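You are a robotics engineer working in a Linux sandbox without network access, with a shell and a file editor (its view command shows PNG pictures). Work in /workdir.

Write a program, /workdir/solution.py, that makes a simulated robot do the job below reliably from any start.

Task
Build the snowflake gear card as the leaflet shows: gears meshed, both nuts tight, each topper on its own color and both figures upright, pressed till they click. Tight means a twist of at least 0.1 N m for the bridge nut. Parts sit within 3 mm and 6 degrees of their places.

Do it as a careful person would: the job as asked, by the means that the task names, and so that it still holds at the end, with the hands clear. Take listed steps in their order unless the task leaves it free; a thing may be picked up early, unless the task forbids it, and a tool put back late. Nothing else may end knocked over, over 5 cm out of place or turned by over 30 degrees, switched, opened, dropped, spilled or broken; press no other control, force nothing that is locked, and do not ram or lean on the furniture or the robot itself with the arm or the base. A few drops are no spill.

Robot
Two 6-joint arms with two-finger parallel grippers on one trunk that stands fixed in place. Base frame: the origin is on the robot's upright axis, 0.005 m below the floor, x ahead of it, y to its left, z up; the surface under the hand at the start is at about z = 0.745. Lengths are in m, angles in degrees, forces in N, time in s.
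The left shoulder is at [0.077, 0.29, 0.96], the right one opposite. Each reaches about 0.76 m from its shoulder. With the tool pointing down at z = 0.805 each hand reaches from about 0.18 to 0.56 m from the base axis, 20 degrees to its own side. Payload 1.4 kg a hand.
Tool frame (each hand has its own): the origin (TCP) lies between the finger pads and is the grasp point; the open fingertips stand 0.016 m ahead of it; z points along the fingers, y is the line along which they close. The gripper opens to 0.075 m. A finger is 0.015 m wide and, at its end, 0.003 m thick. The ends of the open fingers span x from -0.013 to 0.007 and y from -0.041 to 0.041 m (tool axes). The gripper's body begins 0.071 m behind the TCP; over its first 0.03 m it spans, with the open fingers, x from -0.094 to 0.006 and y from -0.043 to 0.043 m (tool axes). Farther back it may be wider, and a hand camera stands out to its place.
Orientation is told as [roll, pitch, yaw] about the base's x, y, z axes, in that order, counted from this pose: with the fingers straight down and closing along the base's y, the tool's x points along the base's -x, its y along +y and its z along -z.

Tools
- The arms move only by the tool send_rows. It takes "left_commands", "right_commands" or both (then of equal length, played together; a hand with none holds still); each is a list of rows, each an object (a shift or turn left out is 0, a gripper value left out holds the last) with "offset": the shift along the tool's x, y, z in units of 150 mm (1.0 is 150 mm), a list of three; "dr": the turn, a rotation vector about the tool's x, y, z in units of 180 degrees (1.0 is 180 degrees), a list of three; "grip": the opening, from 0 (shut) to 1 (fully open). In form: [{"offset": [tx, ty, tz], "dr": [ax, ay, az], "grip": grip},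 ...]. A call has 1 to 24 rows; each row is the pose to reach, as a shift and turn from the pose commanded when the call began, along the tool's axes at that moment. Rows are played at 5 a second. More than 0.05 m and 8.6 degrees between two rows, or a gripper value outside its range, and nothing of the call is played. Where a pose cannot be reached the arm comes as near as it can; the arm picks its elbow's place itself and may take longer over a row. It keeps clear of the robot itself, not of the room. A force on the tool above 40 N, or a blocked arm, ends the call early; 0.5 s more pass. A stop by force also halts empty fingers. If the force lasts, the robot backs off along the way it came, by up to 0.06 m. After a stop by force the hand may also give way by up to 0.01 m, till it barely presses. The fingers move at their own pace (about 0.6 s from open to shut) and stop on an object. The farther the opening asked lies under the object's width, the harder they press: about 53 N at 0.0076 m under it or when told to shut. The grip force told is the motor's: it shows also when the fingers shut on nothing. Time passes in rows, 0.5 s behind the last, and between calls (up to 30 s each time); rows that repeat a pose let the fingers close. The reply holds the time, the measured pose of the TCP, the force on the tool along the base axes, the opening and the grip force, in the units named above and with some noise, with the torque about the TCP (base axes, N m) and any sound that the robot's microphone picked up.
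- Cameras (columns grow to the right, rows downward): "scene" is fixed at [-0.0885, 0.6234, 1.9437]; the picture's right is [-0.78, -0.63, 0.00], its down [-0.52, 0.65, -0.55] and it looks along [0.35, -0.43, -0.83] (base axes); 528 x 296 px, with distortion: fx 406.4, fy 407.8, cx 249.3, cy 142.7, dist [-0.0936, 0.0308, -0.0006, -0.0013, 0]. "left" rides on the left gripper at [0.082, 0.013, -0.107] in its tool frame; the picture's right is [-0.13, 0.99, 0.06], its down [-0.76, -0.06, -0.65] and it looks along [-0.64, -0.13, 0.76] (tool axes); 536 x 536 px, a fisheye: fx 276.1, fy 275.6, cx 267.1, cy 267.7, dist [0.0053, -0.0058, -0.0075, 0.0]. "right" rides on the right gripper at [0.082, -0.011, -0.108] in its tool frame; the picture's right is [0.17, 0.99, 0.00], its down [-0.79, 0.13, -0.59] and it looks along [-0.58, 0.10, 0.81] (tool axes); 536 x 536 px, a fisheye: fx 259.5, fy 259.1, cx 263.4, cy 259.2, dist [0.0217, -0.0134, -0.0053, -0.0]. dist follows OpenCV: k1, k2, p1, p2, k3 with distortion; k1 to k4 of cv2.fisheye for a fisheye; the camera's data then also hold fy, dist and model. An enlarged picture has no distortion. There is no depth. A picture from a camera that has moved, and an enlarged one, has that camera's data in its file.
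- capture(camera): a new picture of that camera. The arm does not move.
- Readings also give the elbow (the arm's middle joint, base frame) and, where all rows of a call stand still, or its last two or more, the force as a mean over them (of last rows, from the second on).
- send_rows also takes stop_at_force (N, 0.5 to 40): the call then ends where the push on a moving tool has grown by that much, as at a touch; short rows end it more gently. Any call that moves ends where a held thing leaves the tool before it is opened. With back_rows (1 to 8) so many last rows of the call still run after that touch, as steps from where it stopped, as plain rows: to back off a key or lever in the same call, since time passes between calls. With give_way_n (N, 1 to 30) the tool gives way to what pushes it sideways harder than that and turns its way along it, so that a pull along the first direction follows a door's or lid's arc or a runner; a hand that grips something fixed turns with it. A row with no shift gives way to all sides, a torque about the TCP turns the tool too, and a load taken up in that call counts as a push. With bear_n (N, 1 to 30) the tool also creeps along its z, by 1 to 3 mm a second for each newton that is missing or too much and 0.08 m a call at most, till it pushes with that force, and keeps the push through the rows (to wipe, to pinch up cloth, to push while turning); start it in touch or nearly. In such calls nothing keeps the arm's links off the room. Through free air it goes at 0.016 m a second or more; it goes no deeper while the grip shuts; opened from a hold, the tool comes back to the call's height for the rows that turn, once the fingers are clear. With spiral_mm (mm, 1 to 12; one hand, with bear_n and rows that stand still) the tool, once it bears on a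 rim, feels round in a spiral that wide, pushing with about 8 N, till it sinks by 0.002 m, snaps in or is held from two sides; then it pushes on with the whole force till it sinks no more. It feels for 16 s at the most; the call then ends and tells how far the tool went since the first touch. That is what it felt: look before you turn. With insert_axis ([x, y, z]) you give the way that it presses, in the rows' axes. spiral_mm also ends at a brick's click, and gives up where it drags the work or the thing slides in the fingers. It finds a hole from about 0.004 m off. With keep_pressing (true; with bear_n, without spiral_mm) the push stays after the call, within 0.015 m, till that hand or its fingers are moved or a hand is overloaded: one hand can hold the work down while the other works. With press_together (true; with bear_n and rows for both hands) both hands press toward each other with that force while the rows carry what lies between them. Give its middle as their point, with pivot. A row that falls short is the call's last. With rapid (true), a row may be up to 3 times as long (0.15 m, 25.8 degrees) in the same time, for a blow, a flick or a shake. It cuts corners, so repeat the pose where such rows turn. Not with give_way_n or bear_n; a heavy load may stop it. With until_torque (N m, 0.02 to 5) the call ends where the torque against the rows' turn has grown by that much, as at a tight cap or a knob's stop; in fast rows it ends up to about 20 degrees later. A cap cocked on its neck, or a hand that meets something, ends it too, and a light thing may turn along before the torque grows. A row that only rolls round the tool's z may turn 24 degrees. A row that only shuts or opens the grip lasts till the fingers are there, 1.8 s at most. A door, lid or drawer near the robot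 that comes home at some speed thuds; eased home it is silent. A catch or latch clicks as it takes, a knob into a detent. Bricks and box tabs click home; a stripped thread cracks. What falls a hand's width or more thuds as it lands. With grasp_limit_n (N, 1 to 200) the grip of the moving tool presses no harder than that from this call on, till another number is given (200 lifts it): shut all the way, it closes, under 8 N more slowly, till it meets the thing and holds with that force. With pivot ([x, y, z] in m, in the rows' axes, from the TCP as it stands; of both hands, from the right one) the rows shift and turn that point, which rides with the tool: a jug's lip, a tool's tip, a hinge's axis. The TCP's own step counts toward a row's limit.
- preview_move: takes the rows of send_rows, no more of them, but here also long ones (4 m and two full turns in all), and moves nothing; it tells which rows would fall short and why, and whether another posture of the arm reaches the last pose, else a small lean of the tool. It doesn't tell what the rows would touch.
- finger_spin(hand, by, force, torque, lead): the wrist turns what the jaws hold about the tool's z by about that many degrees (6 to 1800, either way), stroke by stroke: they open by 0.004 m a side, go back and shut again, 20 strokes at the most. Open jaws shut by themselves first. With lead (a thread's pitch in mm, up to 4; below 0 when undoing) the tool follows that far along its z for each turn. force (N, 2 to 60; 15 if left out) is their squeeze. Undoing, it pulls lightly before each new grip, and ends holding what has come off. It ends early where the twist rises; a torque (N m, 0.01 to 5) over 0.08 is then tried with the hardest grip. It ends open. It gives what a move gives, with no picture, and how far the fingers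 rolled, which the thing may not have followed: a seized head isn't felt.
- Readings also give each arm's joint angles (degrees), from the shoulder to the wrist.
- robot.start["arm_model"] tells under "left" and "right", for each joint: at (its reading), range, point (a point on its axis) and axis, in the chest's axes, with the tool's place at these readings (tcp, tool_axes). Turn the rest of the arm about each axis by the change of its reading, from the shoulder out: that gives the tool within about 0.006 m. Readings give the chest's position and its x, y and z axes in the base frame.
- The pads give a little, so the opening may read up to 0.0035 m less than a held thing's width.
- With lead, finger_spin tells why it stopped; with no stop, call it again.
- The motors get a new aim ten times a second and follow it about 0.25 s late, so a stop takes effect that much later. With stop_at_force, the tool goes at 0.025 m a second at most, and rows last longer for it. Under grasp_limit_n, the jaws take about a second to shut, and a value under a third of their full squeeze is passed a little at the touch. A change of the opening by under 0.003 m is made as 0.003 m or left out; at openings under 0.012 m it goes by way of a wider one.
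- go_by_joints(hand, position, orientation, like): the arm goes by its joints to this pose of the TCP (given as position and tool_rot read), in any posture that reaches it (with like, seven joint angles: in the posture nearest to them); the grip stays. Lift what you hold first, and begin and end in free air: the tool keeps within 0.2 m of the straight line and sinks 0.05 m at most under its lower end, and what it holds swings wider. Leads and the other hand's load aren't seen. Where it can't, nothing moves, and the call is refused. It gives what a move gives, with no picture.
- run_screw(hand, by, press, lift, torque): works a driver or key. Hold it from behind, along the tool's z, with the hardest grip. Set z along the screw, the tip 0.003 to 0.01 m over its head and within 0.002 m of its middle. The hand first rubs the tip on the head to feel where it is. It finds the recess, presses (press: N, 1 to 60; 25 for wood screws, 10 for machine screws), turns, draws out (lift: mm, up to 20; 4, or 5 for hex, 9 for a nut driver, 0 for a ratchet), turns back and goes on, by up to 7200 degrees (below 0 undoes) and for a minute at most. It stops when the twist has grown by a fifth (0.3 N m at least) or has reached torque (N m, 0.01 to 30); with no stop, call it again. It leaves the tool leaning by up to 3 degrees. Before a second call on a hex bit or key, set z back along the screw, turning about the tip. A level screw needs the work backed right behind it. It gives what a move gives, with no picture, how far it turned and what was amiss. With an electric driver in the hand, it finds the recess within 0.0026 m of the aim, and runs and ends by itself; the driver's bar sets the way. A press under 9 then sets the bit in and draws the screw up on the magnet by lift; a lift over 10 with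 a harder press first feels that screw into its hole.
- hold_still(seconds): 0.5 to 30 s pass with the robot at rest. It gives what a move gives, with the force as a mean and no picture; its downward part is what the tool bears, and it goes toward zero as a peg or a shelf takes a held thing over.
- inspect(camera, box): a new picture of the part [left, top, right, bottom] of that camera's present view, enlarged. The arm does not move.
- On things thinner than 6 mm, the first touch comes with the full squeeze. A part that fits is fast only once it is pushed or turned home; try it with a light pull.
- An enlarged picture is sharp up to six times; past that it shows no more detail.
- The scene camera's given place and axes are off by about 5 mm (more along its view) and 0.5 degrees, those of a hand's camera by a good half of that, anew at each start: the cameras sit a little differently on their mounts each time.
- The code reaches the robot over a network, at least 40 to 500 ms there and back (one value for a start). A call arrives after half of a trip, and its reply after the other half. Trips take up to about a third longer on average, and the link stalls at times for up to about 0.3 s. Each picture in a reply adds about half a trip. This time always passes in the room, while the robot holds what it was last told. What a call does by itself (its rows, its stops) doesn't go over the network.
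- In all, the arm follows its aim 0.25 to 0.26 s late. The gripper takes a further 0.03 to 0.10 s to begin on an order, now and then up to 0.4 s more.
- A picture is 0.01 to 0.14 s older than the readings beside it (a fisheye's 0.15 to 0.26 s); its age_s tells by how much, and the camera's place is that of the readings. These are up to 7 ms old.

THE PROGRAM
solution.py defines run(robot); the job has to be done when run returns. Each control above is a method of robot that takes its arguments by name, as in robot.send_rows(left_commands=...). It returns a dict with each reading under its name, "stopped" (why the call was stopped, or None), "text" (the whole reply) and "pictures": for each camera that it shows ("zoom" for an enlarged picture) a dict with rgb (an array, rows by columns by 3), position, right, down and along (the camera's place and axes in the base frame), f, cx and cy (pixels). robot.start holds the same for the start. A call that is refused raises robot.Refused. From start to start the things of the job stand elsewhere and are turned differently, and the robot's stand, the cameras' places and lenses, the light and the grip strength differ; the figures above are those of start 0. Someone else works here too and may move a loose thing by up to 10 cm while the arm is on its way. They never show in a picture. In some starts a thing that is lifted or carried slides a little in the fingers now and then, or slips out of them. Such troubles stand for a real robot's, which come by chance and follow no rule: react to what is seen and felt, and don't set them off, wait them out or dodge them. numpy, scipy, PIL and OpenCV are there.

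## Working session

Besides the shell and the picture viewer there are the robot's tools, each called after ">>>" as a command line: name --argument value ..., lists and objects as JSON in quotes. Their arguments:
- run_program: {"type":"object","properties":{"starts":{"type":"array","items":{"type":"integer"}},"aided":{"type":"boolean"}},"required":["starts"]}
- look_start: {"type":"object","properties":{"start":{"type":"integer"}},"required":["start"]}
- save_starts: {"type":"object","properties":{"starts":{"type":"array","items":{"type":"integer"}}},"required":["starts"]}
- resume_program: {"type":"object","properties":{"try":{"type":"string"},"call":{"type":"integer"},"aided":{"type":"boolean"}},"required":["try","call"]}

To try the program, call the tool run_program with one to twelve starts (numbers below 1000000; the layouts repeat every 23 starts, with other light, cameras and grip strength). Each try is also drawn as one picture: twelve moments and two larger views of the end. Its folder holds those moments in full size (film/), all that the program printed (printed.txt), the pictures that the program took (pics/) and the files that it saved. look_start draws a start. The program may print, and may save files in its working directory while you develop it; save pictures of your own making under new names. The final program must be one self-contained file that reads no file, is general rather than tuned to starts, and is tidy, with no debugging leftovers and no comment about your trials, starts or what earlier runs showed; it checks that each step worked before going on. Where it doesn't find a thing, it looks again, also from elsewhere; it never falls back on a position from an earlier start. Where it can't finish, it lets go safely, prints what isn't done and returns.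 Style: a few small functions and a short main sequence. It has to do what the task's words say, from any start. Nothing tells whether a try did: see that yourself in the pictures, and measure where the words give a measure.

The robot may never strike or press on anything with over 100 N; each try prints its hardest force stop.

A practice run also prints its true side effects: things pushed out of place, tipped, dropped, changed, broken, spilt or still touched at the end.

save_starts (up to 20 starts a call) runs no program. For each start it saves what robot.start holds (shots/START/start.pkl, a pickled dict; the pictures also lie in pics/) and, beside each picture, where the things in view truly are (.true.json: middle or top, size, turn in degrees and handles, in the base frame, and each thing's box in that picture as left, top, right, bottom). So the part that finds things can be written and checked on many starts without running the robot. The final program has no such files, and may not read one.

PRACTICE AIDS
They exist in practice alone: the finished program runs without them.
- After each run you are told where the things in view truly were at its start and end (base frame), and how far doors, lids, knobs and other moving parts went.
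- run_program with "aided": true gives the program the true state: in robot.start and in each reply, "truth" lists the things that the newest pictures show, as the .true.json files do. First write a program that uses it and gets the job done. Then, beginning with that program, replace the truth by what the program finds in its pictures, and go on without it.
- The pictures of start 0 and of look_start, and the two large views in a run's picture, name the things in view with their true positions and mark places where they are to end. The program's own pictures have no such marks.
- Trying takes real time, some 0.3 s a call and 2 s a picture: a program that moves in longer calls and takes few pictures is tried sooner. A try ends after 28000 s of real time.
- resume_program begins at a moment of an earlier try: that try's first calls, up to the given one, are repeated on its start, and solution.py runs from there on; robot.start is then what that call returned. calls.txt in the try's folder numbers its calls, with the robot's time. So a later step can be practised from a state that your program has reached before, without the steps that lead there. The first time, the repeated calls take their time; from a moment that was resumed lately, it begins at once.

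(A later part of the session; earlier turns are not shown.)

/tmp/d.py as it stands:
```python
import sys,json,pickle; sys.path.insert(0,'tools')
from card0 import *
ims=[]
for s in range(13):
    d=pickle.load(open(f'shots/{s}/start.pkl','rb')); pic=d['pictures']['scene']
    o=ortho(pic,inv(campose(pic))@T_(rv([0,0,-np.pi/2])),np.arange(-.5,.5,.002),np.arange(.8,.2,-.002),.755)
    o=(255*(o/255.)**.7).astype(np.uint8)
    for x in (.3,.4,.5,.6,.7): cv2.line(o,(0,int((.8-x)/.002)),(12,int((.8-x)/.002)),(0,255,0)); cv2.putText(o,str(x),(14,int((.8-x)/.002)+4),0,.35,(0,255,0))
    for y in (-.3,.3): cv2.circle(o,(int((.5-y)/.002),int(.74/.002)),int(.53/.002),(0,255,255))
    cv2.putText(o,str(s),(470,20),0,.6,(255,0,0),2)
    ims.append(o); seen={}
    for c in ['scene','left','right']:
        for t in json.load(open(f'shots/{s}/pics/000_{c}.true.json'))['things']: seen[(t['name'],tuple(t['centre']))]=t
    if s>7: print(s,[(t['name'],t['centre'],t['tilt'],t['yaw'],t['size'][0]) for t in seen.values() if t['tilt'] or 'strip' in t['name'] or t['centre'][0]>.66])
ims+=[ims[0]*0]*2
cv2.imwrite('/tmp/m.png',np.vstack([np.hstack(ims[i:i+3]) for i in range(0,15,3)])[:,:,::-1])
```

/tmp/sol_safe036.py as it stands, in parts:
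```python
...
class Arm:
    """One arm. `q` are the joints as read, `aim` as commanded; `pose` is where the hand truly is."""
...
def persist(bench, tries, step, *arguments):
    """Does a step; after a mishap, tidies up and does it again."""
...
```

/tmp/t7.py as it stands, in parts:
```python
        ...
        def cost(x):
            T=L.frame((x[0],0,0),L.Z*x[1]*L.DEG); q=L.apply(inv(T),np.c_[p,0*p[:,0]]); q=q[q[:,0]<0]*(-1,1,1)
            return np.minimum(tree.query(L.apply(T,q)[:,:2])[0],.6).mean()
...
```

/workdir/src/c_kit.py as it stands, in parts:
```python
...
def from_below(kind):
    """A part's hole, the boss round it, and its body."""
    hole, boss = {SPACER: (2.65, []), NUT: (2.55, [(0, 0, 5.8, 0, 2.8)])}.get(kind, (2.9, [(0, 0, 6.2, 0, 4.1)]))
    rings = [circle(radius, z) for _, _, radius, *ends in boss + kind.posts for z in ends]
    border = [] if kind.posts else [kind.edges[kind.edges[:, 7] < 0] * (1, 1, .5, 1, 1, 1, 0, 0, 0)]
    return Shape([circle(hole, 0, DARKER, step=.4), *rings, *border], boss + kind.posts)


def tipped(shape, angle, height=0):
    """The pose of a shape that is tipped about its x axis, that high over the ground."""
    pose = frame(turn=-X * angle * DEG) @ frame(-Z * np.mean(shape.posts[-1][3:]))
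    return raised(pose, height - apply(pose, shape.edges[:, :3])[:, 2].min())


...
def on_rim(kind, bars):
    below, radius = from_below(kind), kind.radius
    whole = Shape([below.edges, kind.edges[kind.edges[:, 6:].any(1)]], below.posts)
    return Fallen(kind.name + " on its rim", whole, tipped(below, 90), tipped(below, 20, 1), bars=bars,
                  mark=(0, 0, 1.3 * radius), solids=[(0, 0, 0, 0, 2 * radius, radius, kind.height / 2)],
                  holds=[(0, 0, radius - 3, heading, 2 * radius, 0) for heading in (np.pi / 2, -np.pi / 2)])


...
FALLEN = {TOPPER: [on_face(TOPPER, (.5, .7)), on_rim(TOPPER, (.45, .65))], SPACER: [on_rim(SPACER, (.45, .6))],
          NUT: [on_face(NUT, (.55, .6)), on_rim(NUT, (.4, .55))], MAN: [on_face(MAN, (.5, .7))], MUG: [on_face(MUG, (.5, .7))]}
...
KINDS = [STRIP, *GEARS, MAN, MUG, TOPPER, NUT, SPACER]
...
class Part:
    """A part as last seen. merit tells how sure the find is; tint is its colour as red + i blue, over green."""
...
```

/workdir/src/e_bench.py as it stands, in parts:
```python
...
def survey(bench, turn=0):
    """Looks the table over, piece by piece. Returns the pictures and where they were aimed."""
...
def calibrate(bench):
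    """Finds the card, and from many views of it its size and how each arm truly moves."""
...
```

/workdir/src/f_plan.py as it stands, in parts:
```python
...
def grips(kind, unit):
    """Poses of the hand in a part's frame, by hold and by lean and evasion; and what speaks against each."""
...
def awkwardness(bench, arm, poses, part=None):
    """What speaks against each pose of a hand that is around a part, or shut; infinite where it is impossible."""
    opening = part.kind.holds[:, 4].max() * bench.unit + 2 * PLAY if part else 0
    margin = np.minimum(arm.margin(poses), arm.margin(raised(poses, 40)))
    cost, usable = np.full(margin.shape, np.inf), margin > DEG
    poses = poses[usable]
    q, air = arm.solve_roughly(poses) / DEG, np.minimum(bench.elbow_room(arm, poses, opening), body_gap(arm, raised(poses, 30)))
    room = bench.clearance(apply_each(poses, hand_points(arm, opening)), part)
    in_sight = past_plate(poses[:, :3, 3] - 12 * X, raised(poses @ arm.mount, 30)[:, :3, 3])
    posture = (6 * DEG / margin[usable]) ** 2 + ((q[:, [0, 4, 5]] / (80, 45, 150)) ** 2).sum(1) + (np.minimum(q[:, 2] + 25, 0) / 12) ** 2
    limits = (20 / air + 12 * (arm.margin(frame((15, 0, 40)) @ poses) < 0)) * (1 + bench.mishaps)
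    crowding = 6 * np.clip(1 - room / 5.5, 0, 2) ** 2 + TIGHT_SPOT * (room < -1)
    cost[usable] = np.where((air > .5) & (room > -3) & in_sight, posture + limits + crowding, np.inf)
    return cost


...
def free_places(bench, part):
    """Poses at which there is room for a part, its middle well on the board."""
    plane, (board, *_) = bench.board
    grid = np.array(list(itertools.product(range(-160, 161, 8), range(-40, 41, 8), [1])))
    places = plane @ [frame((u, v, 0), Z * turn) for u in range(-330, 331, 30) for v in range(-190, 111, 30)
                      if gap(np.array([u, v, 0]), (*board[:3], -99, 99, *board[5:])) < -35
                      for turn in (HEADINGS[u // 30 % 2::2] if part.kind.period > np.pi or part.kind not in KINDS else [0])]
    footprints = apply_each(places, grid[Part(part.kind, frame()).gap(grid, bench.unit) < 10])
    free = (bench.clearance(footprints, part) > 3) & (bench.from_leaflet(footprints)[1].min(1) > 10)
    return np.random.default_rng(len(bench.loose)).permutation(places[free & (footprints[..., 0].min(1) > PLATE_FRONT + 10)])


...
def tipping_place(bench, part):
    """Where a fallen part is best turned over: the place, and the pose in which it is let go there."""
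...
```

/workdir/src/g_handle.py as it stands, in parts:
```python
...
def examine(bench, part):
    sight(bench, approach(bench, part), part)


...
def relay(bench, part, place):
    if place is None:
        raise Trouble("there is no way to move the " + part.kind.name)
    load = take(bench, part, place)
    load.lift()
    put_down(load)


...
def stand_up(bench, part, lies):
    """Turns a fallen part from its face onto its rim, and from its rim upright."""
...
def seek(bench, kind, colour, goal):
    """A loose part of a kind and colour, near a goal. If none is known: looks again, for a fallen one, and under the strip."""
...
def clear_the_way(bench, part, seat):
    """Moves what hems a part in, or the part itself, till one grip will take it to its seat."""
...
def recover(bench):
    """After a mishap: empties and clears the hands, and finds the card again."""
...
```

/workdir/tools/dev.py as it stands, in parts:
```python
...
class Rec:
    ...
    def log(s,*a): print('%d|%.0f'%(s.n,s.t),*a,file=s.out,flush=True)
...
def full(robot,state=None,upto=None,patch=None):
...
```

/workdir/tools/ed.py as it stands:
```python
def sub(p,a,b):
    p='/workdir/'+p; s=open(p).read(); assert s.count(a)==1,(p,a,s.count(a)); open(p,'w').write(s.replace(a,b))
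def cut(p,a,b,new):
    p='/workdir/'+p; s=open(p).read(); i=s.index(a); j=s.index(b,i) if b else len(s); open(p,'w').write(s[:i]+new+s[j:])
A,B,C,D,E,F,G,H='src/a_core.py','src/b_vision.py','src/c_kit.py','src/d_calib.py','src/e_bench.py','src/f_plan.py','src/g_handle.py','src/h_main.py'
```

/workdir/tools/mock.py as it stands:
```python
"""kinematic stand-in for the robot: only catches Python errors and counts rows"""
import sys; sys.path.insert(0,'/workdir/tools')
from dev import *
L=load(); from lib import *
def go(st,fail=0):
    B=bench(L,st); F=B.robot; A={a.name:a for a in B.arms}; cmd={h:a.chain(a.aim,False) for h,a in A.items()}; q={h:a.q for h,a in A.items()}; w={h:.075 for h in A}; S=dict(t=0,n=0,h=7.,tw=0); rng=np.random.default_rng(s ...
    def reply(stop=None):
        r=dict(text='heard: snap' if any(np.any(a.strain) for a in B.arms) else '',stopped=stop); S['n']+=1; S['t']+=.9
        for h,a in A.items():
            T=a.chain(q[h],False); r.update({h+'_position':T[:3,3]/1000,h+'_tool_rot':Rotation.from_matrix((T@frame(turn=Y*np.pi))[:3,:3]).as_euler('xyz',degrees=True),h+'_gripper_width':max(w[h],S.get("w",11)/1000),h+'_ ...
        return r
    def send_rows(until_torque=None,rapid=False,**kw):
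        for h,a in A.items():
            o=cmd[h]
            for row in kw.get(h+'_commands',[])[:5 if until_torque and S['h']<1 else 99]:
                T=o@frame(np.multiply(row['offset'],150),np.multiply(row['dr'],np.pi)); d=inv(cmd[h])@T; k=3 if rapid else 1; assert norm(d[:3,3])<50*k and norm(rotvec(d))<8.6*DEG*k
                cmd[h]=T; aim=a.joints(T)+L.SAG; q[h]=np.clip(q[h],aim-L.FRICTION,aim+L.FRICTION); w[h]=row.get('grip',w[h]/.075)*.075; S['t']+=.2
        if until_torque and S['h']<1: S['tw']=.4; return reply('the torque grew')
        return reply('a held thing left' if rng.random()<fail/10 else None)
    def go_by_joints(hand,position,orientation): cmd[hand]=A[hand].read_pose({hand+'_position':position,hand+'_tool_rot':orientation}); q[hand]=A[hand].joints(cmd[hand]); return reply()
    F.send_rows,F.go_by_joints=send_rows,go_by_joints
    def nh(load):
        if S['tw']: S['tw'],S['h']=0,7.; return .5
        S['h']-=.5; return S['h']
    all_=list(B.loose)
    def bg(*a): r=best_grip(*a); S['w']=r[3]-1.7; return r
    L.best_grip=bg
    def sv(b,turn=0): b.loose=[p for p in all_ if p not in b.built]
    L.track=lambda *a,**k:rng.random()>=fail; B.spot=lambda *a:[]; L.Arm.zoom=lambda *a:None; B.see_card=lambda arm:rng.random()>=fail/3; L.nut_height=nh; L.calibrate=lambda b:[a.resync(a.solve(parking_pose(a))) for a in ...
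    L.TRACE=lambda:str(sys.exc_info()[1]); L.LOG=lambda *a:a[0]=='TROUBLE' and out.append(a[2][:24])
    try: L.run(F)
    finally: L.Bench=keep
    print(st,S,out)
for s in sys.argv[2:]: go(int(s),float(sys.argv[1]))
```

```bash
cd /workdir; cat > /tmp/e.py <<'E'
import sys; sys.path.insert(0,'/workdir/tools')
from ed import *
sub(F,'''    cost[usable] = np.where((air > .5) & (room > -3) & in_sight, posture + limits + crowding, np.inf)
''','''    askew = 150 * poses[:, 2, 1] ** 2 if part and isinstance(part.kind, Fallen) else 0
    cost[usable] = np.where((air > .5) & (room > -3) & in_sight, posture + limits + crowding + askew, np.inf)
''')
sub(F,'or part.kind not in KINDS else','or isinstance(part.kind, Fallen) else')
sub('tools/mock.py',"b.loose=[p for p in all_ if p not in b.built]","b.loose=[p for p in all_ if p not in b.built]; return []")
sub('tools/mock.py',"L.Arm.zoom=lambda *a:None;","L.Arm.zoom=lambda *a:None; L.face_down=lambda *a:False;")
sub('tools/mock.py',"    try: L.run(F)","    try: (extra(L,B,all_) if extra else L.run(F))")
sub('tools/mock.py',"def go(st,fail=0):","def go(st,fail=0,extra=None):")
sub('tools/mock.py',"for s in sys.argv[2:]: go(","for s in sys.argv[2:]*(__name__=='__main__'): go(")
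E
python /tmp/e.py
cat > tools/knock.py <<'E'
from dev import *
def knock(L,B,part,face):
    k=part.kind; k.righted=L.tipped(L.from_below(k),*((118,26) if face else (90,4))); lean=k.lean; k.lean=-40; L.grips.cache_clear(); F=L.Fallen; L.Fallen=L.Kind; fp=L.free_places; L.free_places=lambda *a:fp(*a)[:60]
    try:
        place,goal=L.tipping_place(B,part); L.Fallen=F; L.clear_the_way(B,part,L.inv(B.card)@goal); L.Fallen=L.Kind; L.relay(B,part,goal); part.pose=place
    finally: k.lean=lean; L.grips.cache_clear(); L.Fallen=F; L.free_places=fp
def choose(L,B,st):
    tops=[p for p in B.loose if p.kind is L.TOPPER]; one=lambda k,i=0:[p for p in B.loose if p.kind is k][i]; tops.sort(key=lambda p:p.colour)
    return [(tops[st%6],st%3!=0),(one(L.NUT),st%4!=0),(one([L.MAN,L.MUG][st%2]),True),(one(L.SPACER),False) if st%2 else (tops[(st+3)%6],st%4==0)]
def experiment(robot):
    def patch(L,R,B):
        def all_(b):
            todo=[]
            for part,face in choose(L,B,R.st):
                R.log('KNOCK',part.kind.name,part.colour,face)
                try: knock(L,B,part,face); todo.append(part)
                except L.Trouble: R.log('KNOCK FAILED',L.TRACE()); L.recover(B)
            B.loose=[p for p in B.loose if p not in todo]; survey=L.survey; cache={}
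            def sv(b,turn=0):
                if turn not in cache: cache[turn]=survey(b,turn)
                return cache[turn]
            L.survey=sv; sv(B,50*L.DEG); doubt=L.Part.doubt
            for part in todo:
                k=part.kind; L.Part.doubt=doubt if k.count!=2 else lambda s,c:sum(p.kind is k for p in B.loose)<2
                steps.append((f'rescue {k.name} {part.colour}',))
                def get(b):
                    p=L.seek(b,k,part.colour,part.pose)
                    for p in [q for q in B.loose if q.kind is k] if k.count==2 else [p]: L.examine(b,p)
                    R.log('RESCUED',k.name,b.mishaps); print('rescued',k.name,b.mishaps)
                try: L.persist(B,4,get)
                except (L.Trouble,LookupError) as e: R.log('GIVEN UP',k.name,e); print('given up',k.name,e)
        steps=[('knock',all_)]; L.leaflet_steps=lambda:steps[:1]
    full(robot,patch=patch)
E
cat > solution.py <<'E'
import sys; sys.path.insert(0,'/workdir/tools')
from knock import *
def run(robot): experiment(robot)
E
cat > /tmp/m2.py <<'E'
import sys; sys.path.insert(0,'/workdir/tools')
import mock,knock
def extra(L,B,all_):
    L.calibrate(B); L.LOG=lambda *a:a[0] in('TIPPING','PICK','WAY') and print(*a)
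    for part,face in knock.choose(L,B,int(sys.argv[1]))[int(sys.argv[2])::2]:
        k=part.kind; knock.knock(L,B,part,face); lies=L.FALLEN[k]; part.kind=lies[0 if face else -1]; L.stand_up(B,part,lies); print('done',k.name)
mock.go(int(sys.argv[1]),0,extra)
E
python /tmp/m2.py 14 0 > /tmp/o0 2>&1 & python /tmp/m2.py 15 1 > /tmp/o1 2>&1; wait; cat /tmp/o0 /tmp/o1
```

```text
TIPPING [inf inf inf inf] [506.56 327.83 744.52] yaw -55
WAY topper inf inf
PICK topper pink inf left lean -45 roll 0 [ 382.85 -206.62  742.1 ]
Traceback (most recent call last):
  File "/tmp/m2.py", line 7, in <module>
    mock.go(int(sys.argv[1]),0,extra)
    ~~~~~~~^^^^^^^^^^^^^^^^^^^^^^^^^^
  File "/workdir/tools/mock.py", line 31, in go
    try: (extra(L,B,all_) if extra else L.run(F))
          ~~~~~^^^^^^^^^^
  File "/tmp/m2.py", line 6, in extra
    k=part.kind; knock.knock(L,B,part,face); lies=L.FALLEN[k]; part.kind=lies[0 if face else -1]; L.stand_up(B,part,lies); print('done',k.name)
                 ~~~~~~~~~~~^^^^^^^^^^^^^^^
  File "/workdir/tools/knock.py", line 5, in knock
    place,goal=L.tipping_place(B,part); L.Fallen=F; L.clear_the_way(B,part,L.inv(B.card)@goal); L.Fallen=L.Kind; L.relay(B,part,goal); part.pose=place
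                                                                                                                 ~~~~~~~^^^^^^^^^^^^^
  File "/tmp/lib_11157.py", line 1430, in relay
    load = take(bench, part, place)
  File "/tmp/lib_11157.py", line 1405, in take
    raise Trouble("the part cannot be taken")
lib.Trouble: the part cannot be taken
TIPPING [inf inf inf inf] [ 422.32 -257.36  752.36] yaw 162
WAY nut inf inf
PICK nut None inf left lean -45 roll 0 [ 479.13 -313.7   750.2 ]
Traceback (most recent call last):
  File "/tmp/m2.py", line 7, in <module>
    mock.go(int(sys.argv[1]),0,extra)
    ~~~~~~~^^^^^^^^^^^^^^^^^^^^^^^^^^
  File "/workdir/tools/mock.py", line 31, in go
    try: (extra(L,B,all_) if extra else L.run(F))
          ~~~~~^^^^^^^^^^
  File "/tmp/m2.py", line 6, in extra
    k=part.kind; knock.knock(L,B,part,face); lies=L.FALLEN[k]; part.kind=lies[0 if face else -1]; L.stand_up(B,part,lies); print('done',k.name)
                 ~~~~~~~~~~~^^^^^^^^^^^^^^^
  File "/workdir/tools/knock.py", line 5, in knock
    place,goal=L.tipping_place(B,part); L.Fallen=F; L.clear_the_way(B,part,L.inv(B.card)@goal); L.Fallen=L.Kind; L.relay(B,part,goal); part.pose=place
                                                                                                                 ~~~~~~~^^^^^^^^^^^^^
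  File "/tmp/lib_11158.py", line 1430, in relay
    load = take(bench, part, place)
  File "/tmp/lib_11158.py", line 1405, in take
    raise Trouble("the part cannot be taken")
lib.Trouble: the part cannot be taken
```

```bash
cd /workdir; sed -i 's/(118,26)/(115,36)/' tools/knock.py; python /tmp/m2.py 14 0 > /tmp/o0 2>&1 & python /tmp/m2.py 15 1 > /tmp/o1 2>&1; wait; cat /tmp/o0 /tmp/o1 | cut -c1-100
```

```text
TIPPING [3.05 3.58 3.6  4.44] [ 459.8  -128.7   744.52] yaw 140
WAY topper 2.5 inf
PICK topper pink 3.1 right lean -45 roll 0 [ 382.85 -206.62  742.1 ]
TIPPING [2.54 2.73 2.78 3.06] [ 492.52 -155.7   744.52] yaw -85
WAY topper on its face 2.5 inf
PICK topper on its face None 2.5 right lean -45 roll 0 [ 459.8  -128.7   744.52]
TIPPING [19.48 19.51 19.52 19.88] [ 340.35 -140.12  744.52] yaw 50
WAY topper on its rim inf 8.3
PICK topper on its rim None 0.9 right lean 10 roll 0 [ 492.52 -155.7   744.52]
WAY topper on its rim 3.4 inf
PICK topper on its rim None 3.4 right lean 25 roll 0 [ 427.55 -101.46  742.99]
done topper
TIPPING [14.96 15.03 15.05 17.37] [497.99 417.42 744.52] yaw 80
WAY gingerbread man 14.9 11.1
PICK gingerbread man None 4.2 left lean -35 roll 0 [262.66 -27.65 745.21]
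WAY gingerbread man 5.3 inf
PICK gingerbread man None 5.3 left lean -45 roll 0 [354.43 343.43 742.51]
TIPPING [20.48 21.21 21.75 23.3 ] [ 373.07 -167.13  744.52] yaw 5
WAY gingerbread man on its face inf 22.6
PICK gingerbread man on its face None 11.1 left lean 5 roll 0 [497.99 417.42 744.52]
WAY gingerbread man on its face 9.5 inf
PICK gingerbread man on its face None 9.5 right lean -40 roll 0 [364.43 -77.44 742.45]
done gingerbread man
14 {'t': 299.7999999999941, 'n': 100, 'h': 7.0, 'tw': 0, 'w': np.float64(27.671725035494227)} []
TIPPING [11.7  12.13 12.29 12.37] [ 449.   -318.91  752.36] yaw 132
WAY nut 5.9 inf
PICK nut None 11.7 right lean -45 roll 0 [ 479.13 -313.7   750.2 ]
TIPPING [2.96 3.04 3.04 3.14] [ 430.52 -107.58  752.36] yaw -93
WAY nut on its face 3.0 inf
PICK nut on its face None 3.0 right lean -45 roll 0 [ 449.   -318.91  752.36]
TIPPING [19.28 19.29 19.34 20.06] [390.3  255.16 752.36] yaw 147
WAY nut on its rim inf 8.1
PICK nut on its rim None 1.1 right lean 10 roll 0 [ 430.52 -107.58  752.36]
WAY nut on its rim 3.1 inf
PICK nut on its rim None 3.1 left lean 25 roll 0 [433.68 -47.76 750.27]
done nut
TIPPING [1.47 1.76 1.93 2.19] [ 513.83 -232.32  752.36] yaw 117
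WAY spacer 1.4 inf
PICK spacer None 1.5 right lean -40 roll 0 [ 353.12 -270.85  750.53]
TIPPING [3.06 3.33 3.41 3.73] [ 430.52 -107.58  752.36] yaw 27
WAY spacer on its rim 3.1 inf
PICK spacer on its rim None 3.1 right lean 30 roll 0 [ 513.83 -232.32  752.36]
done spacer
15 {'t': 229.0999999999972, 'n': 77, 'h': 7.0, 'tw': 0, 'w': np.float64(14.03285130142578)} []
```

```bash
cd /workdir; sed -i 's/tipped(below, 20, 1)/tipped(below, 25, 2)/' src/c_kit.py; sed -i 's/\[int(sys.argv\[2\])::2\]/[int(sys.argv[2])::4]/' /tmp/m2.py; python /tmp/m2.py 14 0 > /tmp/o0 2>&1 & python /tmp/m2.py 15 1 > /tmp/o1 2>&1; wait; cat /tmp/o0 /tmp/o1 | cut -c1-100 | grep -B1 rim
```

```text
TIPPING [18.39 18.49 18.6  18.69] [360.1  283.69 744.52] yaw 20
WAY topper on its rim inf 7.3
PICK topper on its rim None 0.8 right lean 10 roll 0 [ 492.52 -155.7   744.52]
WAY topper on its rim 2.6 inf
PICK topper on its rim None 2.6 left lean 25 roll 0 [ 370.44 -137.14  742.92]
--
TIPPING [8.83 9.18 9.49 9.63] [ 452.28 -259.    752.36] yaw -108
WAY nut on its rim 8.8 inf
PICK nut on its rim None 8.8 right lean -10 roll 0 [ 430.52 -107.58  752.36]
```

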